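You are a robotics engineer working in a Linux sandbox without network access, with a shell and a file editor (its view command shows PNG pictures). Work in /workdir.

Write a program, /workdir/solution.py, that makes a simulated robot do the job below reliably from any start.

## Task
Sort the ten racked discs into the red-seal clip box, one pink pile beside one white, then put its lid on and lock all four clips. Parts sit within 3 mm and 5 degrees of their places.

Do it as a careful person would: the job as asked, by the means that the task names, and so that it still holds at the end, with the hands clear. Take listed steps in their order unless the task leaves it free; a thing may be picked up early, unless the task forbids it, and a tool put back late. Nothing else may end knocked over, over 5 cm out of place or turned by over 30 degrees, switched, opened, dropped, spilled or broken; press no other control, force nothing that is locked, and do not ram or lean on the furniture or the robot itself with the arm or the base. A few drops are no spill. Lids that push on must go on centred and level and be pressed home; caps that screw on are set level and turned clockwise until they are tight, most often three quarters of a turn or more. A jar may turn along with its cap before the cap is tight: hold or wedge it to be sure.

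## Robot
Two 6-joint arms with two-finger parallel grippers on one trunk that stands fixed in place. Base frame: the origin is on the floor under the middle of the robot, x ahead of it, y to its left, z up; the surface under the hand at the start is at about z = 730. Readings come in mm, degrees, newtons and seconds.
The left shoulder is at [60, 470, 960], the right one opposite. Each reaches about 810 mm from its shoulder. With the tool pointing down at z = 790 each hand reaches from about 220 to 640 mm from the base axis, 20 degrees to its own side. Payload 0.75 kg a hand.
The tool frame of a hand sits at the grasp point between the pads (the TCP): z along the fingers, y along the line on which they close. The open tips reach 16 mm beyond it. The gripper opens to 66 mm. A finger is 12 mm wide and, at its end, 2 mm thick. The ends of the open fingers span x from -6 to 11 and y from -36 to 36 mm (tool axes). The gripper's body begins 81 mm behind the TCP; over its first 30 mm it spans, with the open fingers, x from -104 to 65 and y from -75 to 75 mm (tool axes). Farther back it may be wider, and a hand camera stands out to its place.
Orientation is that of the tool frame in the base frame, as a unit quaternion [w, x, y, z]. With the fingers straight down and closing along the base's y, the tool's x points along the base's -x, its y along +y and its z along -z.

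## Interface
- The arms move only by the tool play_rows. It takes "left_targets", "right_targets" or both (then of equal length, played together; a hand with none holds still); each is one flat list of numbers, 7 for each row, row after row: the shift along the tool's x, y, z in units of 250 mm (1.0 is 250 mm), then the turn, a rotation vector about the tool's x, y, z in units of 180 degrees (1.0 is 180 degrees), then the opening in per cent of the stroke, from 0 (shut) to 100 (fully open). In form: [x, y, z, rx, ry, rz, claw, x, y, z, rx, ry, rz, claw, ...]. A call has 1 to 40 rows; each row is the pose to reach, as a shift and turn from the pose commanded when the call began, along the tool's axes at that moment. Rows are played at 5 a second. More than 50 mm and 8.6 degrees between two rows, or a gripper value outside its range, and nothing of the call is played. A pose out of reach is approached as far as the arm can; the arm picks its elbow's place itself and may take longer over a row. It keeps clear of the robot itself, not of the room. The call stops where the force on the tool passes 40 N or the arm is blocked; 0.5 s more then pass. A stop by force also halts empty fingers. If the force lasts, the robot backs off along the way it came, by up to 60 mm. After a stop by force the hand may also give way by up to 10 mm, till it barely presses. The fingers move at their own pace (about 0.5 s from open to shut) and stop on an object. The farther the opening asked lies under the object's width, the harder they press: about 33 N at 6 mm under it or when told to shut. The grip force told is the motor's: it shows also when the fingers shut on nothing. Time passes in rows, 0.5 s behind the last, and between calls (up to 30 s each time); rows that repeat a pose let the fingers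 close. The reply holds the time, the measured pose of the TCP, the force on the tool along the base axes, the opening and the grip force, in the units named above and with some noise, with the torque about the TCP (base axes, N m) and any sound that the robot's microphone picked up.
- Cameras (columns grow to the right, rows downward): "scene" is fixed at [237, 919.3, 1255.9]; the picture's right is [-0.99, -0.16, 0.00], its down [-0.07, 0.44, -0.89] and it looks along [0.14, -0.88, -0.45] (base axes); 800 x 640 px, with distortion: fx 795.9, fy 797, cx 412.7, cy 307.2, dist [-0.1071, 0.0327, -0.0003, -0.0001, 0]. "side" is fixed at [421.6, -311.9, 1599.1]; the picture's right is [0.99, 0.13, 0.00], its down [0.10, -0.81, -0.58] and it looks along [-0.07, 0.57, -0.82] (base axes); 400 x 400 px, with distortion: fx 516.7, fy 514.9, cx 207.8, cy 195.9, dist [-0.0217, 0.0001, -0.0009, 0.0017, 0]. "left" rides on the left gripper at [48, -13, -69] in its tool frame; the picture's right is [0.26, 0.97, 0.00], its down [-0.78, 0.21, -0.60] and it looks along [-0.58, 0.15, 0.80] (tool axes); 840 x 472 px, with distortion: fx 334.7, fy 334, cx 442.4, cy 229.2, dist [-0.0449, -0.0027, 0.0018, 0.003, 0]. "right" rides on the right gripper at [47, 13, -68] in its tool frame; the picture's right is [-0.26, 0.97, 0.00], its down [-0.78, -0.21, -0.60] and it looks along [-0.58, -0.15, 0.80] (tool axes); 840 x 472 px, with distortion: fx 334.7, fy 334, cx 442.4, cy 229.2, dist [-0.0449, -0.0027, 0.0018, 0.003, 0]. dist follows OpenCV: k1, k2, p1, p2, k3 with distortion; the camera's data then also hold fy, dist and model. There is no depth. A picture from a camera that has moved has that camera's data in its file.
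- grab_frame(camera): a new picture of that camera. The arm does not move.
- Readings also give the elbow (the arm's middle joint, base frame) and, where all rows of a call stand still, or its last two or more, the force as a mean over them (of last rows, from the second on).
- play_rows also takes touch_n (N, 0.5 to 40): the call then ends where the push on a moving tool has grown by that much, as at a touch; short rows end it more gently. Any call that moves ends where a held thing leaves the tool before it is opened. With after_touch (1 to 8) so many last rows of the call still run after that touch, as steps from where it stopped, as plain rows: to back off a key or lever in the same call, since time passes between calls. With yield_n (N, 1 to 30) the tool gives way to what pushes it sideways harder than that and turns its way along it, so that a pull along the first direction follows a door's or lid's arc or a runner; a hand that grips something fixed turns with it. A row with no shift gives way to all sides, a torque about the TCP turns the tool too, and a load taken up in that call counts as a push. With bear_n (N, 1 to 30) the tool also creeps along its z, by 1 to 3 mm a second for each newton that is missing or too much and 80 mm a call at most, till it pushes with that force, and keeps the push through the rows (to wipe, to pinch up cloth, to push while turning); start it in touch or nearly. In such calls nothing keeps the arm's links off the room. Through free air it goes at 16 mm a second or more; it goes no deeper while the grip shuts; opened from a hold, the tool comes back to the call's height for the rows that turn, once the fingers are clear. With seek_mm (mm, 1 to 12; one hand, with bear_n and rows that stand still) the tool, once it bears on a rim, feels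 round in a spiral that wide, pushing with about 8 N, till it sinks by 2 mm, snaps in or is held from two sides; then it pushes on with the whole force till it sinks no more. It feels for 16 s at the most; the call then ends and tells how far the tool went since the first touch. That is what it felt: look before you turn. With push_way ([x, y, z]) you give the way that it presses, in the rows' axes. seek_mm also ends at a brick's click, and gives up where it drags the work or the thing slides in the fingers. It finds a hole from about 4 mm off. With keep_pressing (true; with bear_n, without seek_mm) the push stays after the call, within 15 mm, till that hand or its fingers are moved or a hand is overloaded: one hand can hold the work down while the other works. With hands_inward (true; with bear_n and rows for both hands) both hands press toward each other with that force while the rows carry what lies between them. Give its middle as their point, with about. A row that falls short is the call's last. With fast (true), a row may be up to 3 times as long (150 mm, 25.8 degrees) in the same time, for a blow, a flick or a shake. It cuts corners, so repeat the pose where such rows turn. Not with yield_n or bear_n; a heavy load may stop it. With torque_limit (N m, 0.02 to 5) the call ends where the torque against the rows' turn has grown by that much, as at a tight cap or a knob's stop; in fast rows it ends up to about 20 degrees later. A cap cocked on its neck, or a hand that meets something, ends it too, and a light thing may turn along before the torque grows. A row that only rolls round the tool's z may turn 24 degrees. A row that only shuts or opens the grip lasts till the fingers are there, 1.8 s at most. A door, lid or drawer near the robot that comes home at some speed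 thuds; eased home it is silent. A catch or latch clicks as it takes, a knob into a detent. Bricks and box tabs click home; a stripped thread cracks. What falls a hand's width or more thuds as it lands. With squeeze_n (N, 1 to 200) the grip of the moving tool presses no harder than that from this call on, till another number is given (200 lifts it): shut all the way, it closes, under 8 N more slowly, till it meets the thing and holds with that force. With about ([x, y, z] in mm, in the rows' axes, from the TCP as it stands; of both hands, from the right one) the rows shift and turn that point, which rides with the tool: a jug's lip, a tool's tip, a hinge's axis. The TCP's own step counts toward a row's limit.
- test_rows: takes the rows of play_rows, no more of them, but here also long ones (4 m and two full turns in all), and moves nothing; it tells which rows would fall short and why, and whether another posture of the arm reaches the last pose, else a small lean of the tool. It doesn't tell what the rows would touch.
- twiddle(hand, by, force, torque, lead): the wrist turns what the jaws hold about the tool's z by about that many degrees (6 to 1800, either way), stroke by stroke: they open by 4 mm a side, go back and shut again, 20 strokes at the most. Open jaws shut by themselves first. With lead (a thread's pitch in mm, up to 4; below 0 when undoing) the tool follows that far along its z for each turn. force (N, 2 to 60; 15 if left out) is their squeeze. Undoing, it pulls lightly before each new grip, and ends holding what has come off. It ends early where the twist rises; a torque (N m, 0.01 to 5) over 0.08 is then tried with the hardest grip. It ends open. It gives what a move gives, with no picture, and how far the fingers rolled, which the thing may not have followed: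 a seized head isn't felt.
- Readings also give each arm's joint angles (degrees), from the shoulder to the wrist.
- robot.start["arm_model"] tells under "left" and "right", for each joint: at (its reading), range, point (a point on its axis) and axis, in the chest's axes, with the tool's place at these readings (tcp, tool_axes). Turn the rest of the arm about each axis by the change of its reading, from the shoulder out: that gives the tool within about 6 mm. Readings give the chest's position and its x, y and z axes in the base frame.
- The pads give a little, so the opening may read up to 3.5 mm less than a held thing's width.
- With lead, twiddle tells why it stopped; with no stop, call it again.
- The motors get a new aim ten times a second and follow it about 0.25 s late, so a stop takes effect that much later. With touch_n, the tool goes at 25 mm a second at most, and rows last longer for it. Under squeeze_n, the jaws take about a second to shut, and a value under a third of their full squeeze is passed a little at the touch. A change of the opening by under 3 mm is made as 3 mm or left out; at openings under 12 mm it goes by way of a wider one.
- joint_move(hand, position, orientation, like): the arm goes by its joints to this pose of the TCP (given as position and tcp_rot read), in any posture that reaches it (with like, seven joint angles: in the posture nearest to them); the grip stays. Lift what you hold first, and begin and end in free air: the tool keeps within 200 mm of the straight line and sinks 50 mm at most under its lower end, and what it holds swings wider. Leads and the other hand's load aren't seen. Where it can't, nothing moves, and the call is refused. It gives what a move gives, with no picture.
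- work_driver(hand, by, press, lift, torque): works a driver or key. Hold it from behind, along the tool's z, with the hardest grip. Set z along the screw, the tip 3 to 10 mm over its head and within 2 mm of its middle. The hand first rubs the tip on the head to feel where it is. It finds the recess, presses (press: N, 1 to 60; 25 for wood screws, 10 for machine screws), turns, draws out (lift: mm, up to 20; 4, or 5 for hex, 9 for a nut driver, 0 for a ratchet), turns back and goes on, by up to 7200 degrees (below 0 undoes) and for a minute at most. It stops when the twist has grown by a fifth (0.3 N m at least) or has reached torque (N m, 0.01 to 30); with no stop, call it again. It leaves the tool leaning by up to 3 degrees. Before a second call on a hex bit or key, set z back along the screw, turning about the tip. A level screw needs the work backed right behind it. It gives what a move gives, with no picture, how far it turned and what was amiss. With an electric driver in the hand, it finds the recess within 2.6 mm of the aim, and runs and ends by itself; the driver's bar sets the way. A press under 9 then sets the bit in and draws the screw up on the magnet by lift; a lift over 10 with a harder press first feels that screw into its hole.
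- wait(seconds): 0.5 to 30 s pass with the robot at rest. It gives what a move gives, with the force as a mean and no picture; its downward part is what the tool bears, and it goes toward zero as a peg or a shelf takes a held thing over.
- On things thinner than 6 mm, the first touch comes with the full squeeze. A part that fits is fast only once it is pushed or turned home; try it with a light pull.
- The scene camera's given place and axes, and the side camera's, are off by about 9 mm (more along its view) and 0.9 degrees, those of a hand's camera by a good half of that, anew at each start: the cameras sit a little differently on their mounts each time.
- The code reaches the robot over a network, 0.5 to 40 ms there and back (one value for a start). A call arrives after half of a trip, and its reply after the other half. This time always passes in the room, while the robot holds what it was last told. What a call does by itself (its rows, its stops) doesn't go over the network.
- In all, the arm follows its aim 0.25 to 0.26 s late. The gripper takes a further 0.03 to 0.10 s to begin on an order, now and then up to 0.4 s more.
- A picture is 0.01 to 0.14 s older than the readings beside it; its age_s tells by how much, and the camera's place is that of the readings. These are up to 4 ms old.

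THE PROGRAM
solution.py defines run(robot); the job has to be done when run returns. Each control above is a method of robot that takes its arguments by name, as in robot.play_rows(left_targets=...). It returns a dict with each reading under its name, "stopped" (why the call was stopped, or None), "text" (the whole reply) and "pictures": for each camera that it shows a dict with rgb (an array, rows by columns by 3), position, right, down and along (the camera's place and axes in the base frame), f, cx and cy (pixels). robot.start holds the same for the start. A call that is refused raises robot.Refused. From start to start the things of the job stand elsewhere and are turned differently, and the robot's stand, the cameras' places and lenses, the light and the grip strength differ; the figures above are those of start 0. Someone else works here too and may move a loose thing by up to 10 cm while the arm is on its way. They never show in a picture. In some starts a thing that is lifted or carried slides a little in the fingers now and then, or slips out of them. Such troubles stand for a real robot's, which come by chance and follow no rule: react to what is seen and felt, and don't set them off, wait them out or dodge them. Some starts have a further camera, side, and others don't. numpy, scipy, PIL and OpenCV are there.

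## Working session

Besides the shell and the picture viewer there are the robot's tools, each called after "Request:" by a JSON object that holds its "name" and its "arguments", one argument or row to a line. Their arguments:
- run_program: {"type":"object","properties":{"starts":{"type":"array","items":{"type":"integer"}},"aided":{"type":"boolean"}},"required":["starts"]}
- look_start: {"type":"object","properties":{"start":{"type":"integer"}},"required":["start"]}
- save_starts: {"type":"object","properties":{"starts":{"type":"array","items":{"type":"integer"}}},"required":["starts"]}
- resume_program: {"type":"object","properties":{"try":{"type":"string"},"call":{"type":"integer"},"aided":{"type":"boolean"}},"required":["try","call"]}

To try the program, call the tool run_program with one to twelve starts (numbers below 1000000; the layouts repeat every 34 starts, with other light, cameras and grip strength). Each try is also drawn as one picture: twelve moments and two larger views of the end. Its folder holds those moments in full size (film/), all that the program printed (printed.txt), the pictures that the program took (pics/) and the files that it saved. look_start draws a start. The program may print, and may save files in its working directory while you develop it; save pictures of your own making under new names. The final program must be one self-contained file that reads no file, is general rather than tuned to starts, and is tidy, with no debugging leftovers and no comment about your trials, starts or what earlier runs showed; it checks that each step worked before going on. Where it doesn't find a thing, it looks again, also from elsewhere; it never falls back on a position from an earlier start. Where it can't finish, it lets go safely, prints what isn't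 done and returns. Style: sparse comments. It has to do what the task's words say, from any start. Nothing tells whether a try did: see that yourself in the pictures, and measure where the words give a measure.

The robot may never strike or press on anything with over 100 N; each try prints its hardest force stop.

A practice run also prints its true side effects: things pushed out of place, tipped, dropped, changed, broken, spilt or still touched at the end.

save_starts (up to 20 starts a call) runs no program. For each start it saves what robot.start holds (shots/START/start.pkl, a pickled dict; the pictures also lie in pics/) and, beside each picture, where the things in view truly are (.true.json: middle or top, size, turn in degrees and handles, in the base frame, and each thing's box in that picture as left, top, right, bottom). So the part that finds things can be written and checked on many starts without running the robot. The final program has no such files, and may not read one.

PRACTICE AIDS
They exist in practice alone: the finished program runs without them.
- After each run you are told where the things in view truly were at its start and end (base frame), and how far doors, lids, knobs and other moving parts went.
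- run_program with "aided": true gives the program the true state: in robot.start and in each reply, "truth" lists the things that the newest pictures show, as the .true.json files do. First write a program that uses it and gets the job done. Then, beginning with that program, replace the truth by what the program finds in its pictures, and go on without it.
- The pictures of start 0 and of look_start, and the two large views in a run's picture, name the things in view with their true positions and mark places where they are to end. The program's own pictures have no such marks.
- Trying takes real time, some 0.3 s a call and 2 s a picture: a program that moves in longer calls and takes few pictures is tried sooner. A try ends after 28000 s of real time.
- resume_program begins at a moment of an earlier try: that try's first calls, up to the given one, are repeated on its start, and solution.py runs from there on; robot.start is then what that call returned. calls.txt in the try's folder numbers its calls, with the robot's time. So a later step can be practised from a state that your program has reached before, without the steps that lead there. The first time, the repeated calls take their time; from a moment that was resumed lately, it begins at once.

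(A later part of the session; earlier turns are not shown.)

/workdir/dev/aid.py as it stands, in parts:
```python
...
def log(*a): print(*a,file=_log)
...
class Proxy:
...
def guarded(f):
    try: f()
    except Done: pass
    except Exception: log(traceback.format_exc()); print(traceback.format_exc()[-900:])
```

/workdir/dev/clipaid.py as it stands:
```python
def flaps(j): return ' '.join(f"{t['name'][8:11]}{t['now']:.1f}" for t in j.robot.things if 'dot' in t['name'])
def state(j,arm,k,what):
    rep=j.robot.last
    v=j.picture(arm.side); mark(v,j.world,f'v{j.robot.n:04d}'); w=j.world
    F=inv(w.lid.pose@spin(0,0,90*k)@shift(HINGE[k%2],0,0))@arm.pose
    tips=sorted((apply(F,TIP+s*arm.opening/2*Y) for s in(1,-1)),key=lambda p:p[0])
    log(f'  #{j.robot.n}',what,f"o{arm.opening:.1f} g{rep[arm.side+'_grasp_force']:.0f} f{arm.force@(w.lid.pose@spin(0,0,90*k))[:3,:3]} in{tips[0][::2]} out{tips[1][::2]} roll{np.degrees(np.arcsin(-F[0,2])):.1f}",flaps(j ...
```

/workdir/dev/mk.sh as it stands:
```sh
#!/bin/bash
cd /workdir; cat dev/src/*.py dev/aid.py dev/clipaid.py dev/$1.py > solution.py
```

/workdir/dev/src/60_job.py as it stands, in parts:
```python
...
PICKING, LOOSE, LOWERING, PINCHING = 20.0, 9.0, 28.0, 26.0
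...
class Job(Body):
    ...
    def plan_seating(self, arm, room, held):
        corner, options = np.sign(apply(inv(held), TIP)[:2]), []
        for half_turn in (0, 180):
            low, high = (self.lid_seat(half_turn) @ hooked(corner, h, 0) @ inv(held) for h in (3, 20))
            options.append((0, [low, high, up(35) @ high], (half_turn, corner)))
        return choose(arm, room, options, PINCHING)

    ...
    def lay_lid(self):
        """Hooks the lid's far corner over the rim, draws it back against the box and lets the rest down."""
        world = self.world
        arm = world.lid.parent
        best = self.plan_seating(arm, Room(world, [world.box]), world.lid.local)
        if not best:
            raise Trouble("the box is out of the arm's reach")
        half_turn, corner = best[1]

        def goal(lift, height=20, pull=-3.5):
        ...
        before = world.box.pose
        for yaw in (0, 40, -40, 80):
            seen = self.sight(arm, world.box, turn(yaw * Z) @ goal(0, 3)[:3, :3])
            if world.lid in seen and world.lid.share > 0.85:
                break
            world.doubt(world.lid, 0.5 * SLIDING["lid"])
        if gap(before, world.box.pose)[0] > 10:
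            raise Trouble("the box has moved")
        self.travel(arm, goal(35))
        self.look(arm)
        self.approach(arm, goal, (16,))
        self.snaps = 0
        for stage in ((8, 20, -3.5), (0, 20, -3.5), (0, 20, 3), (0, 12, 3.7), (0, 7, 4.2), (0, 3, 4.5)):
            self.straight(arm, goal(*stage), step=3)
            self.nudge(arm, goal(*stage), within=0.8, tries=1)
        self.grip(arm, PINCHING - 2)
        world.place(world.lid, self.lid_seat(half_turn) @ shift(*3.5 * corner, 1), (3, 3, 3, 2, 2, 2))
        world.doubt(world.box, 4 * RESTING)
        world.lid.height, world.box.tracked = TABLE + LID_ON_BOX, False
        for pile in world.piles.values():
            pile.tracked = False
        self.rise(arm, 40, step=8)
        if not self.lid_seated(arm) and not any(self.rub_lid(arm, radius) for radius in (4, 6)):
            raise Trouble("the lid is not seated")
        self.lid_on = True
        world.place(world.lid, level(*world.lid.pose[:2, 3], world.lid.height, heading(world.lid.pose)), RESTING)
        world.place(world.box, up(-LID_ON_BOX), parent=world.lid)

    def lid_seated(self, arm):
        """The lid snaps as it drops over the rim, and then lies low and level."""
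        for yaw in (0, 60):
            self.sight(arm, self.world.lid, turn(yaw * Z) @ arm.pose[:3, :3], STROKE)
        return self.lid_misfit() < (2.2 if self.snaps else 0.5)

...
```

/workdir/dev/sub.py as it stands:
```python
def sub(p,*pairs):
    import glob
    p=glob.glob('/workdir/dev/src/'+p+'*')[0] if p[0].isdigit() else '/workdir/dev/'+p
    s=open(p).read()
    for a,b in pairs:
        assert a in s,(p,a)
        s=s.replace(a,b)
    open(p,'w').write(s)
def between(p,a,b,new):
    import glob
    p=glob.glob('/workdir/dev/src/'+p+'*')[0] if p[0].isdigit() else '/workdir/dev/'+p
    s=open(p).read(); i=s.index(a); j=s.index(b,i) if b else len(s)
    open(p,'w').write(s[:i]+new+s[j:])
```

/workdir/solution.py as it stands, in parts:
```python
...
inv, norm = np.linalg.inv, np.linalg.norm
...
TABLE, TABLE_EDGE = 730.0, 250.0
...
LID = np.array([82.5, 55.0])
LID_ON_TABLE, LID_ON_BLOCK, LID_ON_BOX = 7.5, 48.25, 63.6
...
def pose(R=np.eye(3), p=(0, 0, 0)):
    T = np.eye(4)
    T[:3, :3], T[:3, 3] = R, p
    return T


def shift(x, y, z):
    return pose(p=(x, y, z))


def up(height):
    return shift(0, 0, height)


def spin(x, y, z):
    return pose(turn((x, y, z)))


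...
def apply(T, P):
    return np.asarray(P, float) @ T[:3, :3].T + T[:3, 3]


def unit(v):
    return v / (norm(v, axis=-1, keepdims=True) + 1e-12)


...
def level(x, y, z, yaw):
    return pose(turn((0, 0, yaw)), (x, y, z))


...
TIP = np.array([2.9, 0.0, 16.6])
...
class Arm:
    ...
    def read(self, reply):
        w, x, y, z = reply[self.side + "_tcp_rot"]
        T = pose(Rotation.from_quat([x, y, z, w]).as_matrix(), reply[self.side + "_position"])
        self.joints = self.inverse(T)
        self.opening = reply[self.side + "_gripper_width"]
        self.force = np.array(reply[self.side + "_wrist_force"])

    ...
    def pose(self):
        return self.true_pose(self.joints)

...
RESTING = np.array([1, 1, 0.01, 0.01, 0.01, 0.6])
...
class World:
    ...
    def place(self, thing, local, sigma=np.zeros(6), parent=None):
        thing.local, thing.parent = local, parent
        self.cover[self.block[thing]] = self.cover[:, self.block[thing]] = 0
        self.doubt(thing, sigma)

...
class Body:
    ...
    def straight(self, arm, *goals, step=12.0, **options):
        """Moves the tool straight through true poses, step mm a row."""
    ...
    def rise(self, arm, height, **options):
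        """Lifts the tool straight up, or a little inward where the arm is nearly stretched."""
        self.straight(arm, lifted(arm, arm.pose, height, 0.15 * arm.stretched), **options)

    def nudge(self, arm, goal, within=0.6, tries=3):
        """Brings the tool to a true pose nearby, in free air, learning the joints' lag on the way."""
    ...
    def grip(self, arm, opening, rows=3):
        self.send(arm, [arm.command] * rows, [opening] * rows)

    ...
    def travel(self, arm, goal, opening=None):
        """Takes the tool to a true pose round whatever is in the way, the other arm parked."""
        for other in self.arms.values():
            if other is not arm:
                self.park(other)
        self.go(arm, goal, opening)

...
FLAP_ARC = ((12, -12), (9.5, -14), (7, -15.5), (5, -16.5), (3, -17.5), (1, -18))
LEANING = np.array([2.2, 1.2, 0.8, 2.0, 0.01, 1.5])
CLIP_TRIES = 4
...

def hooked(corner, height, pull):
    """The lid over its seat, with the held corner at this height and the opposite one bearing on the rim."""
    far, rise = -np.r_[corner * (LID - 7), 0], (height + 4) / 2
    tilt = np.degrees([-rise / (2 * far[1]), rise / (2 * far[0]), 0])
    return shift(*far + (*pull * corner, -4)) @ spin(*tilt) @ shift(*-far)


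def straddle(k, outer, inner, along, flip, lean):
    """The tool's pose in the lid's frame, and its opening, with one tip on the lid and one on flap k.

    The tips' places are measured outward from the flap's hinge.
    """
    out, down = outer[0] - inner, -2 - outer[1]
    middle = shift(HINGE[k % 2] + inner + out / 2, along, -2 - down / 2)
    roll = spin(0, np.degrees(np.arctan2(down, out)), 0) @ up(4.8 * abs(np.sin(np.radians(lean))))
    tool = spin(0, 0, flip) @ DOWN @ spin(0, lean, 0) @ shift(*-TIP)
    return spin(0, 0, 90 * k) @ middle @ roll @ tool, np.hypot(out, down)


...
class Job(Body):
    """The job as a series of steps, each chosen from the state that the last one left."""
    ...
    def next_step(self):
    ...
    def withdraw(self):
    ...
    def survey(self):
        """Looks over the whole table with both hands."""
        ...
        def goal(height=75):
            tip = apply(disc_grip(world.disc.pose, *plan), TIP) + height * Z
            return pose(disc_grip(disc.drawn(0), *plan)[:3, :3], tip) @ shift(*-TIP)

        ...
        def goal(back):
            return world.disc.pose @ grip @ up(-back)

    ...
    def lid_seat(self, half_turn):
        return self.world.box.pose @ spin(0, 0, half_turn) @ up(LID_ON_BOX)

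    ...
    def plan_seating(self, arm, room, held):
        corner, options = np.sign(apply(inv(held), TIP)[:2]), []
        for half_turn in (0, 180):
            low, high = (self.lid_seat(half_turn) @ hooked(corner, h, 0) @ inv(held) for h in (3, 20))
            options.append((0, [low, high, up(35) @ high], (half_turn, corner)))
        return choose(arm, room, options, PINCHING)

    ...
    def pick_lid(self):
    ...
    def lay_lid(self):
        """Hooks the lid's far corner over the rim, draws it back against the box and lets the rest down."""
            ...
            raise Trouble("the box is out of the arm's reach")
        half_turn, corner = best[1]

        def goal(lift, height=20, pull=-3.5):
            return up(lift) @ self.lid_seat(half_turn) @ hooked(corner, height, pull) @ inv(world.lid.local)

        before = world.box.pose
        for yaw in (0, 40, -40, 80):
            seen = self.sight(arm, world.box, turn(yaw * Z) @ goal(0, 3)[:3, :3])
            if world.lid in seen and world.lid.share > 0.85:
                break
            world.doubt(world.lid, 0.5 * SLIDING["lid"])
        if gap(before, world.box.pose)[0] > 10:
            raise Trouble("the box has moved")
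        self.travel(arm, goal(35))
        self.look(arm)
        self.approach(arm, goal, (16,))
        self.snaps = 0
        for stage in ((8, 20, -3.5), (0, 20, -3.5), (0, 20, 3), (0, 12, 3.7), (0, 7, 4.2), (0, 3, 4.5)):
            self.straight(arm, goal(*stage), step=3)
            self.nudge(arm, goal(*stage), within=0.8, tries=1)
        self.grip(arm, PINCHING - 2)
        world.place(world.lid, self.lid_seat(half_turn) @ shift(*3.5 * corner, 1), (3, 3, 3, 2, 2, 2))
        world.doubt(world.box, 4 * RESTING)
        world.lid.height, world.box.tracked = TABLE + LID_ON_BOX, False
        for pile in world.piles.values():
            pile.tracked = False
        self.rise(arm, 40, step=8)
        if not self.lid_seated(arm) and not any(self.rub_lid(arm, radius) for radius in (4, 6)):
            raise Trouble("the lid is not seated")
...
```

```bash
cd /workdir; cp -r dev/src dev/src_bak_ctx12; python3 - <<'E'
exec(open('/workdir/dev/sub.py').read())
between('60','def hooked(','def straddle(','''def hooked(corner, held, beside, opposite, along=0, across=0):
    """The lid over its seat, drawn along and across toward the corner by which it is held.

    The heights are those of that corner, of the other one at its end, and of the opposite one.
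    """
    far = -np.r_[corner * (LID - 7), 0]
    tilt = np.degrees([(beside - held) / (2 * far[1]), (beside - opposite) / (2 * far[0]), 0])
    return shift(*far + (*corner * (along, across), opposite)) @ spin(*tilt) @ shift(*-far)


''')
sub('60',('LEANING = np','''HOOKING = ((20, 8, -4, -3.5, -3.5), (20, 8, -4, 3, -3.5), (16, 2, -4, 3, -3.5), (13, -3.5, -4, 3, -3.5),
           (13, -4, -4, 2, 3), (7, -4.5, -4.5, 2, 3.5), (2, -5, -5, 2, 3.5))
LEANING = np'''),
("hooked(corner, h, 0) @ inv(held) for h in (3, 20))","hooked(corner, *HOOKING[i]) @ inv(held) for i in (-1, 0))"),
("""        def goal(lift, height=20, pull=-3.5):
            return up(lift) @ self.lid_seat(half_turn) @ hooked(corner, height, pull) @ inv(world.lid.local)
""","""        def goal(lift, stage=HOOKING[0]):
            return up(lift) @ self.lid_seat(half_turn) @ hooked(corner, *stage) @ inv(world.lid.local)
"""),
("goal(0, 3)[:3, :3]","goal(0, HOOKING[-1])[:3, :3]"),
("""        for stage in ((8, 20, -3.5), (0, 20, -3.5), (0, 20, 3), (0, 12, 3.7), (0, 7, 4.2), (0, 3, 4.5)):
            self.straight(arm, goal(*stage), step=3)
            self.nudge(arm, goal(*stage), within=0.8, tries=1)
""","""        for T in (goal(8), *(goal(0, stage) for stage in HOOKING)):
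            self.straight(arm, T, step=3)
            self.nudge(arm, T, within=0.8, tries=1)
"""))
E
cat > dev/p8.py <<'E'


VAR={'old':((20,8,-4,-3.5,-3.5),(20,8,-4,3,3),(12,4,-4,3.7,3.7),(7,1.5,-4,4.2,4.2),(3,-.5,-4,4.5,4.5)),
     'A':HOOKING,
     'B':((20,8,-5,-3.5,-3.5),(20,8,-5,3,-3.5),(16,2,-6,3,-3.5),(13,-5,-6,3,-3.5),(13,-6,-7,2,2.5),(7,-7,-8,2,2.5),(2,-8,-9,2,2.5))}
ORDER=['A','B']
class P(Dbg):
    def rub_lid(s,arm,radius): return False
    def lid_misfit(s): return Job.lid_misfit(s)
    def save(s,name): pass
def tr(j):
    d={t['name']:t for t in j.robot.things}; return d.get('red-seal clip box'),d.get('red-seal lid')
def probe(robot):
    global HOOKING
    j=P(Proxy(robot)); w=j.world
    while j.uncalibrated or j.lost: j.next_step()()
    for trial in range(8):
        name=ORDER[trial%len(ORDER)]; HOOKING=VAR[name]
        for a in j.arms.values(): a.whim=5.
        try:
            while j.lost: j.survey()
            j.pick_lid()
        except Trouble as e: log('TROUBLE pick',e); j.withdraw(); continue
        arm=w.lid.parent; b0=None
        for k in range(3):
            if not isinstance(w.lid.parent,Arm): break
            held=w.lid.local; c=np.sign(apply(inv(w.lid.local),TIP)[:2]); before=w.box.pose; ok=True
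            try: j.lay_lid()
            except Trouble as e: log('TROUBLE lay',e); ok=False; j.withdraw()
        B,L=tr(j)
        if B and L:
            T=level(*B['centre'],B['yaw']); T=T@spin(0,0,180) if T[:,0]@w.lid.pose[:,0]<0 else T
            hs=apply(w.lid.pose,np.array([[1,1,0],[1,-1,0],[-1,1,0],[-1,-1,0]])*(*c*(LID-5),1))[:,2]-LID_ON_BOX-TABLE
            log('S',name,arm.side[0],'ok' if ok else 'NO','snap',j.snaps,'true z',L['centre'][2]-792,'T',L['tilt'],'off',apply(inv(T),L['centre'])[:2]*c,'yaw',((L['yaw']-B['yaw']+90)%180-90)*c[0]*c[1],'h',hs,'box',B['centre'][:2],B['yaw'],'misfit %.1f'%j.lid_misfit())
        j.lid_on=False; w.place(w.box,w.box.pose,2*RESTING)
def run(robot):
    guarded(lambda:probe(robot))
E
dev/mk.sh p8; python3 -c "import ast;ast.parse(open('/workdir/solution.py').read())"
```

```text
(no output)
```

Request:
{"name": "run_program", "arguments": {
  "starts": [114,128,150],
  "aided": true
}}

```text
start 114: the program ran to its end; ended at 699 s after 342 calls; force stops 0; side effects: none; picture: runs/087_start114/film.png
truly, at the start (base frame, mm): red-seal clip box middle [377.0, 76.0, 760.0], turned 5.0 degrees; greeting disc middle [323.0, 302.0, 775.0], turned -103.0 degrees; greeting disc middle [358.0, 294.0, 775.0], turned -103.0 degrees; greeting disc middle [393.0, 286.0, 775.0], turned -103.0 degrees; greeting disc middle [428.0, 277.0, 775.0], turned -103.0 degrees; greeting disc middle [463.0, 269.0, 775.0], turned -103.0 degrees; greeting disc middle [320.0, -77.0, 775.0], turned -90.0 degrees; greeting disc middle [356.0, -77.0, 775.0], turned -90.0 degrees; greeting disc middle [392.0, -76.0, 775.0], turned -90.0 degrees; greeting disc middle [428.0, -76.0, 775.0], turned -90.0 degrees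; greeting disc middle [464.0, -76.0, 775.0], turned -90.0 degrees; red-seal lid middle [562.0, 95.0, 776.0], turned -76.0 degrees; disc rack middle [392.0, -76.0, 744.0], turned -90.0 degrees; disc rack middle [393.0, 286.0, 744.0], turned -103.0 degrees; red lid four-dot clip middle [499.0, 79.0, 780.0], turned to 0.0 degrees (shut 90.0, open 0.0); red lid three-dot clip middle [539.0, 185.0, 780.0], turned to 0.0 degrees (shut 90.0, open 0.0)
truly, at the end (base frame, mm): red-seal clip box middle [519.0, 629.0, 30.0], turned -108.0 degrees; greeting disc middle [322.0, 300.0, 775.0], turned -103.0 degrees; greeting disc middle [357.0, 294.0, 775.0], turned -103.0 degrees; greeting disc middle [392.0, 285.0, 775.0], turned -103.0 degrees; greeting disc middle [428.0, 277.0, 775.0], turned -103.0 degrees; greeting disc middle [463.0, 269.0, 775.0], turned -103.0 degrees; greeting disc middle [320.0, -77.0, 775.0], turned -90.0 degrees; greeting disc middle [356.0, -77.0, 775.0], turned -90.0 degrees; greeting disc middle [392.0, -76.0, 775.0], turned -90.0 degrees; greeting disc middle [428.0, -76.0, 775.0], turned -90.0 degrees; greeting disc middle [464.0, -76.0, 775.0], turned -90.0 degrees; red-seal lid middle [519.0, 629.0, 62.0], turned -108.0 degrees; disc rack middle [392.0, -76.0, 744.0], turned -90.0 degrees; disc rack middle [392.0, 285.0, 744.0], turned -103.0 degrees
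truly, parts that move: red lid four-dot clip turns from 90 (shut) to 0 (open) degrees: 0 at the start, 0 to 0.1 on the way, 0.1 at the end; red lid three-dot clip turns from 90 (shut) to 0 (open) degrees: 0 at the start, 0 to 0.1 on the way, 0.1 at the end; red lid one-dot clip turns from 90 (shut) to 0 (open) degrees: 0 at the start, 0 to 0.1 on the way, 0.1 at the end; red lid two-dot clip turns from 90 (shut) to 0 (open) degrees: 0 at the start, 0 to 0.1 on the way, 0.1 at the end

start 128: the program ran to its end; ended at 673 s after 370 calls; force stops 0; side effects: red box/cap is still touched; picture: runs/087_start128/film.png
truly, at the start (base frame, mm): red-seal clip box middle [340.0, 207.0, 760.0], turned 117.0 degrees; greeting disc middle [258.0, 397.0, 775.0], turned -87.0 degrees; greeting disc middle [294.0, 399.0, 775.0], turned -87.0 degrees; greeting disc middle [330.0, 400.0, 775.0], turned -87.0 degrees; greeting disc middle [366.0, 402.0, 775.0], turned -87.0 degrees; greeting disc middle [402.0, 403.0, 775.0], turned -87.0 degrees; greeting disc middle [372.0, -50.0, 775.0], turned -88.0 degrees; greeting disc middle [408.0, -49.0, 775.0], turned -88.0 degrees; greeting disc middle [444.0, -48.0, 775.0], turned -88.0 degrees; greeting disc middle [480.0, -47.0, 775.0], turned -88.0 degrees; greeting disc middle [516.0, -45.0, 775.0], turned -88.0 degrees; red-seal lid middle [513.0, 184.0, 776.0], turned -108.0 degrees; disc rack middle [330.0, 400.0, 744.0], turned -87.0 degrees; red lid one-dot clip middle [485.0, 96.0, 780.0], turned to 0.0 degrees (shut 90.0, open 0.0); disc rack middle [444.0, -48.0, 744.0], turned -88.0 degrees; red lid three-dot clip middle [541.0, 272.0, 780.0], turned to 0.0 degrees (shut 90.0, open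 0.0)
truly, at the end (base frame, mm): red-seal clip box middle [260.0, 549.0, 1026.0], turned 46.0 degrees; greeting disc middle [258.0, 397.0, 775.0], turned -87.0 degrees; greeting disc middle [294.0, 399.0, 775.0], turned -87.0 degrees; greeting disc middle [330.0, 400.0, 775.0], turned -87.0 degrees; greeting disc middle [366.0, 402.0, 775.0], turned -87.0 degrees; greeting disc middle [402.0, 403.0, 775.0], turned -87.0 degrees; greeting disc middle [372.0, -50.0, 775.0], turned -88.0 degrees; greeting disc middle [408.0, -49.0, 775.0], turned -88.0 degrees; greeting disc middle [444.0, -48.0, 775.0], turned -88.0 degrees; greeting disc middle [480.0, -47.0, 775.0], turned -88.0 degrees; greeting disc middle [516.0, -45.0, 775.0], turned -88.0 degrees; red-seal lid middle [261.0, 551.0, 1058.0], turned 46.0 degrees; red lid three-dot clip middle [197.0, 485.0, 1069.0], turned to 0.3 degrees (shut 90.0, open 0.0); red lid four-dot clip middle [308.0, 506.0, 1063.0], turned to 0.5 degrees (shut 90.0, open 0.0); red lid two-dot clip middle [215.0, 596.0, 1060.0], turned to 0.5 degrees (shut 90.0, open 0.0); red lid one-dot clip middle [326.0, 617.0, 1054.0], turned to 0.3 degrees (shut 90.0, open 0.0)
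truly, parts that move: red lid one-dot clip turns from 90 (shut) to 0 (open) degrees: 0 at the start, 0 to 0.3 on the way, 0.3 at the end; red lid three-dot clip turns from 90 (shut) to 0 (open) degrees: 0 at the start, 0 to 0.3 on the way, 0.3 at the end; red lid four-dot clip turns from 90 (shut) to 0 (open) degrees: 0 at the start, 0 to 0.5 on the way, 0.5 at the end; red lid two-dot clip turns from 90 (shut) to 0 (open) degrees: 0 at the start, 0 to 0.5 on the way, 0.5 at the end

start 150: the program ran to its end; ended at 531 s after 435 calls; force stops 0; side effects: none; picture: runs/087_start150/film.png
truly, at the start (base frame, mm): red-seal clip box middle [324.0, 28.0, 760.0], turned 53.0 degrees; greeting disc middle [350.0, 302.0, 775.0], turned -118.0 degrees; greeting disc middle [381.0, 285.0, 775.0], turned -118.0 degrees; greeting disc middle [413.0, 268.0, 775.0], turned -118.0 degrees; greeting disc middle [445.0, 251.0, 775.0], turned -118.0 degrees; greeting disc middle [477.0, 235.0, 775.0], turned -118.0 degrees; greeting disc middle [253.0, -128.0, 775.0], turned -97.0 degrees; greeting disc middle [289.0, -133.0, 775.0], turned -97.0 degrees; greeting disc middle [325.0, -138.0, 775.0], turned -97.0 degrees; greeting disc middle [360.0, -142.0, 775.0], turned -97.0 degrees; greeting disc middle [396.0, -147.0, 775.0], turned -97.0 degrees; red-seal lid middle [514.0, 71.0, 776.0], turned -91.0 degrees; disc rack middle [325.0, -138.0, 744.0], turned -97.0 degrees; red lid four-dot clip middle [449.0, 71.0, 780.0], turned to 0.0 degrees (shut 90.0, open 0.0); red lid three-dot clip middle [515.0, 163.0, 780.0], turned to 0.0 degrees (shut 90.0, open 0.0); disc rack middle [413.0, 268.0, 744.0], turned -118.0 degrees
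truly, at the end (base frame, mm): red-seal clip box middle [308.0, 35.0, 760.0], turned 64.0 degrees; greeting disc middle [350.0, 302.0, 775.0], turned -118.0 degrees; greeting disc middle [381.0, 285.0, 775.0], turned -118.0 degrees; greeting disc middle [413.0, 268.0, 775.0], turned -118.0 degrees; greeting disc middle [445.0, 251.0, 775.0], turned -118.0 degrees; greeting disc middle [477.0, 235.0, 775.0], turned -118.0 degrees; greeting disc middle [253.0, -128.0, 775.0], turned -97.0 degrees; greeting disc middle [289.0, -133.0, 775.0], turned -97.0 degrees; greeting disc middle [325.0, -138.0, 775.0], turned -97.0 degrees; greeting disc middle [360.0, -142.0, 775.0], turned -97.0 degrees; greeting disc middle [396.0, -147.0, 775.0], turned -97.0 degrees; red-seal lid middle [310.0, 35.0, 794.0], turned 64.0 degrees; red lid two-dot clip middle [251.0, 63.0, 799.0], turned to 0.3 degrees (shut 90.0, open 0.0); red lid one-dot clip middle [350.0, 118.0, 797.0], turned to 0.1 degrees (shut 90.0, open 0.0); red lid four-dot clip middle [368.0, 7.0, 795.0], turned to 0.3 degrees (shut 90.0, open 0.0); red lid three-dot clip middle [270.0, -48.0, 797.0], turned to 0.1 degrees (shut 90.0, open 0.0)
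truly, parts that move: red lid four-dot clip turns from 90 (shut) to 0 (open) degrees: 0 at the start, 0 to 0.3 on the way, 0.3 at the end; red lid three-dot clip turns from 90 (shut) to 0 (open) degrees: 0 at the start, 0 to 0.1 on the way, 0.1 at the end; red lid one-dot clip turns from 90 (shut) to 0 (open) degrees: 0 at the start, 0 to 0.1 on the way, 0.1 at the end; red lid two-dot clip turns from 90 (shut) to 0 (open) degrees: 0 at the start, 0 to 0.3 on the way, 0.3 at the end
```

```bash
cd /workdir; grep -E "^S|TROUBLE|heard" runs/087_start*/log.txt | cut -c14-200
```

```text
t114/log.txt:   #76 play_rows None ['heard: snap']
t114/log.txt:S A l ok snap 1 true z 0.0 T 0 off [0. 0.] yaw 0.0 h [0. 0. 0. 0.] box [377.0, 73.0] 7.0 misfit 0.0
t114/log.txt:TROUBLE lay the box is not where it was
t114/log.txt:TROUBLE lay the box is not where it was
t114/log.txt:TROUBLE lay the box is not where it was
t114/log.txt:S B l NO snap 1 true z 115.0 T 11 off [-4. -5.] yaw 0.0 h [182.9 187.8 148.6 153.4] box [214.0, 143.0] 90.0 misfit 187.8
t114/log.txt:   #132 play_rows stopped in row 10 (left hand): the held thing left the tool; the commanded pose is now the measured one ['heard: thud', 'stopped in row 10 (left hand): the 
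t114/log.txt:TROUBLE pick the left arm did not get there (stopped in row 10 (left hand): the held thing left the tool; the commanded pose is now the measured one)
t114/log.txt:TROUBLE pick not everything was found on the table
t114/log.txt:TROUBLE pick not everything was found on the table
t114/log.txt:TROUBLE pick not everything was found on the table
t114/log.txt:TROUBLE pick not everything was found on the table
t114/log.txt:TROUBLE pick not everything was found on the table
t128/log.txt:   #69 play_rows None ['heard: snap']
t128/log.txt:S A l ok snap 1 true z 0.0 T 0 off [0. 0.] yaw 0.0 h [0. 0. 0. 0.] box [345.0, 208.0] 119.0 misfit 0.0
t128/log.txt:TROUBLE lay the box is not where it was
t128/log.txt:TROUBLE lay the box is not where it was
t128/log.txt:TROUBLE lay the box is not where it was
t128/log.txt:S B l NO snap 1 true z 108.0 T 15 off [-8.4  1.4] yaw 1.0 h [174.3 175.9 137.8 139.4] box [289.0, 6.0] -150.0 misfit 175.9
t128/log.txt:TROUBLE pick not everything was found on the table
t128/log.txt:TROUBLE pick not everything was found on the table
t128/log.txt:TROUBLE pick not everything was found on the table
t128/log.txt:TROUBLE pick not everything was found on the table
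t128/log.txt:TROUBLE pick not everything was found on the table
t128/log.txt:TROUBLE pick not everything was found on the table
t150/log.txt:TROUBLE lay the lid is not seated
t150/log.txt:S A l NO snap 0 true z 2.0 T 1 off [0.8 0.6] yaw 0.0 h [-0.2 -0.6  3.2  2.8] box [323.0, 29.0] 54.0 misfit 3.2
t150/log.txt:TROUBLE lay the lid is not seated
t150/log.txt:S B l NO snap 0 true z 3.0 T 2 off [ 2.4 -1.8] yaw -0.0 h [ 3.4 -0.3  6.3  2.6] box [322.0, 29.0] 54.0 misfit 6.3
t150/log.txt:TROUBLE lay the lid is not seated
t150/log.txt:S A l NO snap 0 true z 2.0 T 1 off [1.8 1.3] yaw -0.0 h [0.9 0.4 3.5 2.9] box [319.0, 34.0] 61.0 misfit 3.5
t150/log.txt:TROUBLE lay the lid is not seated
t150/log.txt:S B l NO snap 0 true z 2.0 T 1 off [ 3.1 -0.6] yaw -0.0 h [ 0.3 -0.1  3.6  3.2] box [315.0, 36.0] 60.0 misfit 3.6
t150/log.txt:TROUBLE lay the lid is not seated
t150/log.txt:S A l NO snap 0 true z 2.0 T 1 off [ 2.2 -0.3] yaw -0.0 h [0.4 0.  3.8 3.4] box [317.0, 33.0] 55.0 misfit 3.8
t150/log.txt:TROUBLE lay the lid is not seated
t150/log.txt:S B l NO snap 0 true z 2.0 T 1 off [ 2.2 -0.2] yaw -0.0 h [0.7 0.2 3.9 3.4] box [317.0, 29.0] 58.0 misfit 3.9
t150/log.txt:TROUBLE lay the lid is not seated
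t150/log.txt:S A l NO snap 0 true z 2.0 T 2 off [ 1.4 -3.3] yaw -0.0 h [ 3.3 -0.3  3.8  0.2] box [315.0, 29.0] 57.0 misfit 3.8
t150/log.txt:TROUBLE lay the lid is not seated
t150/log.txt:S B l NO snap 0 true z 2.0 T 2 off [-0.9 -1.8] yaw -0.0 h [3.4 0.1 3.4 0.1] box [308.0, 35.0] 64.0 misfit 3.4
```

```bash
cd /workdir; cp dev/src_bak_ctx12/60_job.py dev/src/60_job.py; python3 - <<'E'
exec(open('/workdir/dev/sub.py').read())
between('60','def hooked(','def straddle(','''def perched(corner):
    """The lid beside its seat: this corner has come down outside the box's flange, the opposite one lies on it."""
    return shift(*PERCH * corner, 1.8) @ spin(-0.6 * corner[1], 0.4 * corner[0], 0)


''')
sub('60',('LEANING = np','''PERCH, SHOVE = 2.5, 5.5
LEANING = np'''),
("""            low, high = (self.lid_seat(half_turn) @ hooked(corner, h, 0) @ inv(held) for h in (3, 20))
            options.append((0, [low, high, up(35) @ high], (half_turn, corner)))
""","""            T = self.lid_seat(half_turn) @ perched(corner) @ inv(held)
            options.append((0, [T, up(45) @ T], (half_turn, corner)))
"""),
('''"""Hooks the lid's far corner over the rim, draws it back against the box and lets the rest down."""''',
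 '''"""Sets the lid down a little short of its seat, and shoves it on with the outer finger till it drops over the rim."""'''),
("""        def goal(lift, height=20, pull=-3.5):
            return up(lift) @ self.lid_seat(half_turn) @ hooked(corner, height, pull) @ inv(world.lid.local)
""","""        def goal(height):
            return up(height) @ self.lid_seat(half_turn) @ perched(corner) @ inv(world.lid.local)
"""),
("goal(0, 3)[:3, :3]","goal(0)[:3, :3]"),
("self.travel(arm, goal(35))","self.travel(arm, goal(45))"),
("""        for stage in ((8, 20, -3.5), (0, 20, -3.5), (0, 20, 3), (0, 12, 3.7), (0, 7, 4.2), (0, 3, 4.5)):
            self.straight(arm, goal(*stage), step=3)
            self.nudge(arm, goal(*stage), within=0.8, tries=1)
        self.grip(arm, PINCHING - 2)
        world.place(world.lid, self.lid_seat(half_turn) @ shift(*3.5 * corner, 1), (3, 3, 3, 2, 2, 2))
""","""        for height in (9, 4, 0):
            self.nudge(arm, goal(height), within=0.4, tries=1)
        seat, pinch, at = self.lid_seat(half_turn), arm.opening, goal(0)
        self.grip(arm, PINCHING - 2)
        world.place(world.lid, seat, (3, 3, 3, 2, 2, 2))
"""),
("""        self.rise(arm, 40, step=8)
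        if not self.lid_seated(arm)""","""        way = -unit(seat[:3, :2] @ corner)
        self.straight(arm, shift(*((arm.opening - pinch) / 2 + SHOVE) * way) @ at, step=2, rest=2)
        self.straight(arm, shift(*-2 * way + 4 * Z) @ arm.pose, step=4, rest=0)
        self.rise(arm, 40, step=10)
        if not self.lid_seated(arm)"""))
sub('p8.py',("    global HOOKING\n",""),("name=ORDER[trial%len(ORDER)]; HOOKING=VAR[name]","name='C'"),("        j.lid_on=False;","        if j.snaps: break\n        j.lid_on=False;"),("range(8)","range(5)"))
between('p8.py','VAR=','class P','')
E
dev/mk.sh p8; python3 -c "import ast;ast.parse(open('/workdir/solution.py').read())"
```

```text
(no output)
```

Request:
{"name": "run_program", "arguments": {
  "starts": [114,128,150],
  "aided": true
}}

```text
start 114: the program ran to its end; ended at 94 s after 67 calls; force stops 0; side effects: none; picture: runs/088_start114/film.png
truly, at the start (base frame, mm): red-seal clip box middle [377.0, 76.0, 760.0], turned 5.0 degrees; greeting disc middle [323.0, 302.0, 775.0], turned -103.0 degrees; greeting disc middle [358.0, 294.0, 775.0], turned -103.0 degrees; greeting disc middle [393.0, 286.0, 775.0], turned -103.0 degrees; greeting disc middle [428.0, 277.0, 775.0], turned -103.0 degrees; greeting disc middle [463.0, 269.0, 775.0], turned -103.0 degrees; greeting disc middle [320.0, -77.0, 775.0], turned -90.0 degrees; greeting disc middle [356.0, -77.0, 775.0], turned -90.0 degrees; greeting disc middle [392.0, -76.0, 775.0], turned -90.0 degrees; greeting disc middle [428.0, -76.0, 775.0], turned -90.0 degrees; greeting disc middle [464.0, -76.0, 775.0], turned -90.0 degrees; red-seal lid middle [562.0, 95.0, 776.0], turned -76.0 degrees; disc rack middle [392.0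, -76.0, 744.0], turned -90.0 degrees; disc rack middle [393.0, 286.0, 744.0], turned -103.0 degrees; red lid four-dot clip middle [499.0, 79.0, 780.0], turned to 0.0 degrees (shut 90.0, open 0.0); red lid three-dot clip middle [539.0, 185.0, 780.0], turned to 0.0 degrees (shut 90.0, open 0.0)
truly, at the end (base frame, mm): red-seal clip box middle [380.0, 78.0, 760.0], turned 5.0 degrees; greeting disc middle [323.0, 302.0, 775.0], turned -103.0 degrees; greeting disc middle [358.0, 294.0, 775.0], turned -103.0 degrees; greeting disc middle [393.0, 286.0, 775.0], turned -103.0 degrees; greeting disc middle [428.0, 277.0, 775.0], turned -103.0 degrees; greeting disc middle [463.0, 269.0, 775.0], turned -103.0 degrees; greeting disc middle [320.0, -77.0, 775.0], turned -90.0 degrees; greeting disc middle [356.0, -77.0, 775.0], turned -90.0 degrees; greeting disc middle [392.0, -76.0, 775.0], turned -90.0 degrees; greeting disc middle [428.0, -76.0, 775.0], turned -90.0 degrees; greeting disc middle [464.0, -76.0, 775.0], turned -90.0 degrees; red-seal lid middle [380.0, 78.0, 792.0], turned 5.0 degrees; red lid three-dot clip middle [288.0, 69.0, 795.0], turned to 0.0 degrees (shut 90.0, open 0.0); red lid two-dot clip middle [374.0, 142.0, 795.0], turned to 0.0 degrees (shut 90.0, open 0.0); red lid four-dot clip middle [386.0, 13.0, 795.0], turned to 0.0 degrees (shut 90.0, open 0.0); red lid one-dot clip middle [472.0, 86.0, 795.0], turned to 0.0 degrees (shut 90.0, open 0.0)
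truly, parts that move: red lid four-dot clip turns from 90 (shut) to 0 (open) degrees: 0 at the start, 0 to 0 on the way, 0 at the end; red lid three-dot clip turns from 90 (shut) to 0 (open) degrees: 0 at the start, 0 to 0 on the way, 0 at the end; red lid one-dot clip turns from 90 (shut) to 0 (open) degrees: 0 at the start, 0 to 0 on the way, 0 at the end; red lid two-dot clip turns from 90 (shut) to 0 (open) degrees: 0 at the start, 0 to 0 on the way, 0 at the end

start 128: the program ran to its end; ended at 98 s after 72 calls; force stops 0; side effects: none; picture: runs/088_start128/film.png
truly, at the start (base frame, mm): red-seal clip box middle [340.0, 207.0, 760.0], turned 117.0 degrees; greeting disc middle [258.0, 397.0, 775.0], turned -87.0 degrees; greeting disc middle [294.0, 399.0, 775.0], turned -87.0 degrees; greeting disc middle [330.0, 400.0, 775.0], turned -87.0 degrees; greeting disc middle [366.0, 402.0, 775.0], turned -87.0 degrees; greeting disc middle [402.0, 403.0, 775.0], turned -87.0 degrees; greeting disc middle [372.0, -50.0, 775.0], turned -88.0 degrees; greeting disc middle [408.0, -49.0, 775.0], turned -88.0 degrees; greeting disc middle [444.0, -48.0, 775.0], turned -88.0 degrees; greeting disc middle [480.0, -47.0, 775.0], turned -88.0 degrees; greeting disc middle [516.0, -45.0, 775.0], turned -88.0 degrees; red-seal lid middle [513.0, 184.0, 776.0], turned -108.0 degrees; disc rack middle [330.0, 400.0, 744.0], turned -87.0 degrees; red lid one-dot clip middle [485.0, 96.0, 780.0], turned to 0.0 degrees (shut 90.0, open 0.0); disc rack middle [444.0, -48.0, 744.0], turned -88.0 degrees; red lid three-dot clip middle [541.0, 272.0, 780.0], turned to 0.0 degrees (shut 90.0, open 0.0)
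truly, at the end (base frame, mm): red-seal clip box middle [345.0, 205.0, 760.0], turned 117.0 degrees; greeting disc middle [258.0, 397.0, 775.0], turned -87.0 degrees; greeting disc middle [294.0, 399.0, 775.0], turned -87.0 degrees; greeting disc middle [330.0, 400.0, 775.0], turned -87.0 degrees; greeting disc middle [366.0, 402.0, 775.0], turned -87.0 degrees; greeting disc middle [402.0, 403.0, 775.0], turned -87.0 degrees; greeting disc middle [372.0, -50.0, 775.0], turned -88.0 degrees; greeting disc middle [408.0, -49.0, 775.0], turned -88.0 degrees; greeting disc middle [444.0, -48.0, 775.0], turned -88.0 degrees; greeting disc middle [480.0, -47.0, 775.0], turned -88.0 degrees; greeting disc middle [516.0, -45.0, 775.0], turned -88.0 degrees; red-seal lid middle [345.0, 205.0, 792.0], turned -63.0 degrees; red lid four-dot clip middle [287.0, 175.0, 795.0], turned to 0.0 degrees (shut 90.0, open 0.0); red lid three-dot clip middle [302.0, 287.0, 795.0], turned to 0.0 degrees (shut 90.0, open 0.0); red lid two-dot clip middle [402.0, 235.0, 795.0], turned to 0.0 degrees (shut 90.0, open 0.0); red lid one-dot clip middle [387.0, 123.0, 795.0], turned to 0.0 degrees (shut 90.0, open 0.0)
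truly, parts that move: red lid one-dot clip turns from 90 (shut) to 0 (open) degrees: 0 at the start, 0 to 0 on the way, 0 at the end; red lid three-dot clip turns from 90 (shut) to 0 (open) degrees: 0 at the start, 0 to 0 on the way, 0 at the end; red lid four-dot clip turns from 90 (shut) to 0 (open) degrees: 0 at the start, 0 to 0 on the way, 0 at the end; red lid two-dot clip turns from 90 (shut) to 0 (open) degrees: 0 at the start, 0 to 0 on the way, 0 at the end

start 150: the program ran to its end; ended at 91 s after 68 calls; force stops 0; side effects: none; picture: runs/088_start150/film.png
truly, at the start (base frame, mm): red-seal clip box middle [324.0, 28.0, 760.0], turned 53.0 degrees; greeting disc middle [350.0, 302.0, 775.0], turned -118.0 degrees; greeting disc middle [381.0, 285.0, 775.0], turned -118.0 degrees; greeting disc middle [413.0, 268.0, 775.0], turned -118.0 degrees; greeting disc middle [445.0, 251.0, 775.0], turned -118.0 degrees; greeting disc middle [477.0, 235.0, 775.0], turned -118.0 degrees; greeting disc middle [253.0, -128.0, 775.0], turned -97.0 degrees; greeting disc middle [289.0, -133.0, 775.0], turned -97.0 degrees; greeting disc middle [325.0, -138.0, 775.0], turned -97.0 degrees; greeting disc middle [360.0, -142.0, 775.0], turned -97.0 degrees; greeting disc middle [396.0, -147.0, 775.0], turned -97.0 degrees; red-seal lid middle [514.0, 71.0, 776.0], turned -91.0 degrees; disc rack middle [325.0, -138.0, 744.0], turned -97.0 degrees; red lid four-dot clip middle [449.0, 71.0, 780.0], turned to 0.0 degrees (shut 90.0, open 0.0); red lid three-dot clip middle [515.0, 163.0, 780.0], turned to 0.0 degrees (shut 90.0, open 0.0); disc rack middle [413.0, 268.0, 744.0], turned -118.0 degrees
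truly, at the end (base frame, mm): red-seal clip box middle [326.0, 23.0, 760.0], turned 52.0 degrees; greeting disc middle [350.0, 302.0, 775.0], turned -118.0 degrees; greeting disc middle [381.0, 285.0, 775.0], turned -118.0 degrees; greeting disc middle [413.0, 268.0, 775.0], turned -118.0 degrees; greeting disc middle [445.0, 251.0, 775.0], turned -118.0 degrees; greeting disc middle [477.0, 235.0, 775.0], turned -118.0 degrees; greeting disc middle [253.0, -128.0, 775.0], turned -97.0 degrees; greeting disc middle [289.0, -133.0, 775.0], turned -97.0 degrees; greeting disc middle [325.0, -138.0, 775.0], turned -97.0 degrees; greeting disc middle [360.0, -142.0, 775.0], turned -97.0 degrees; greeting disc middle [396.0, -147.0, 775.0], turned -97.0 degrees; red-seal lid middle [326.0, 23.0, 792.0], turned -128.0 degrees; red lid four-dot clip middle [275.0, 63.0, 795.0], turned to 0.0 degrees (shut 90.0, open 0.0); red lid three-dot clip middle [382.0, 97.0, 795.0], turned to 0.0 degrees (shut 90.0, open 0.0); red lid two-dot clip middle [378.0, -16.0, 795.0], turned to 0.0 degrees (shut 90.0, open 0.0); red lid one-dot clip middle [270.0, -50.0, 795.0], turned to 0.0 degrees (shut 90.0, open 0.0)
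truly, parts that move: red lid four-dot clip turns from 90 (shut) to 0 (open) degrees: 0 at the start, 0 to 0 on the way, 0 at the end; red lid three-dot clip turns from 90 (shut) to 0 (open) degrees: 0 at the start, 0 to 0 on the way, 0 at the end; red lid one-dot clip turns from 90 (shut) to 0 (open) degrees: 0 at the start, 0 to 0 on the way, 0 at the end; red lid two-dot clip turns from 90 (shut) to 0 (open) degrees: 0 at the start, 0 to 0 on the way, 0 at the end
```

```bash
cd /workdir; grep -E "^S|TROUBLE|heard|Error" runs/088_start*/log.txt | cut -c14-200 | grep -v "not seated"
```

```text
t114/log.txt:   #61 play_rows None ['heard: snap']
t114/log.txt:S C l ok snap 1 true z 0.0 T 0 off [ 0. -0.] yaw 0.0 h [0. 0. 0. 0.] box [380.0, 78.0] 5.0 misfit 0.0
t128/log.txt:   #66 play_rows None ['heard: snap']
t128/log.txt:S C l ok snap 1 true z 0.0 T 0 off [0. 0.] yaw 0.0 h [0. 0. 0. 0.] box [345.0, 205.0] 117.0 misfit 0.0
t150/log.txt:   #62 play_rows None ['heard: snap']
t150/log.txt:S C l ok snap 1 true z 0.0 T 0 off [ 0. -0.] yaw 0.0 h [0. 0. 0. 0.] box [326.0, 23.0] 52.0 misfit 0.0
```

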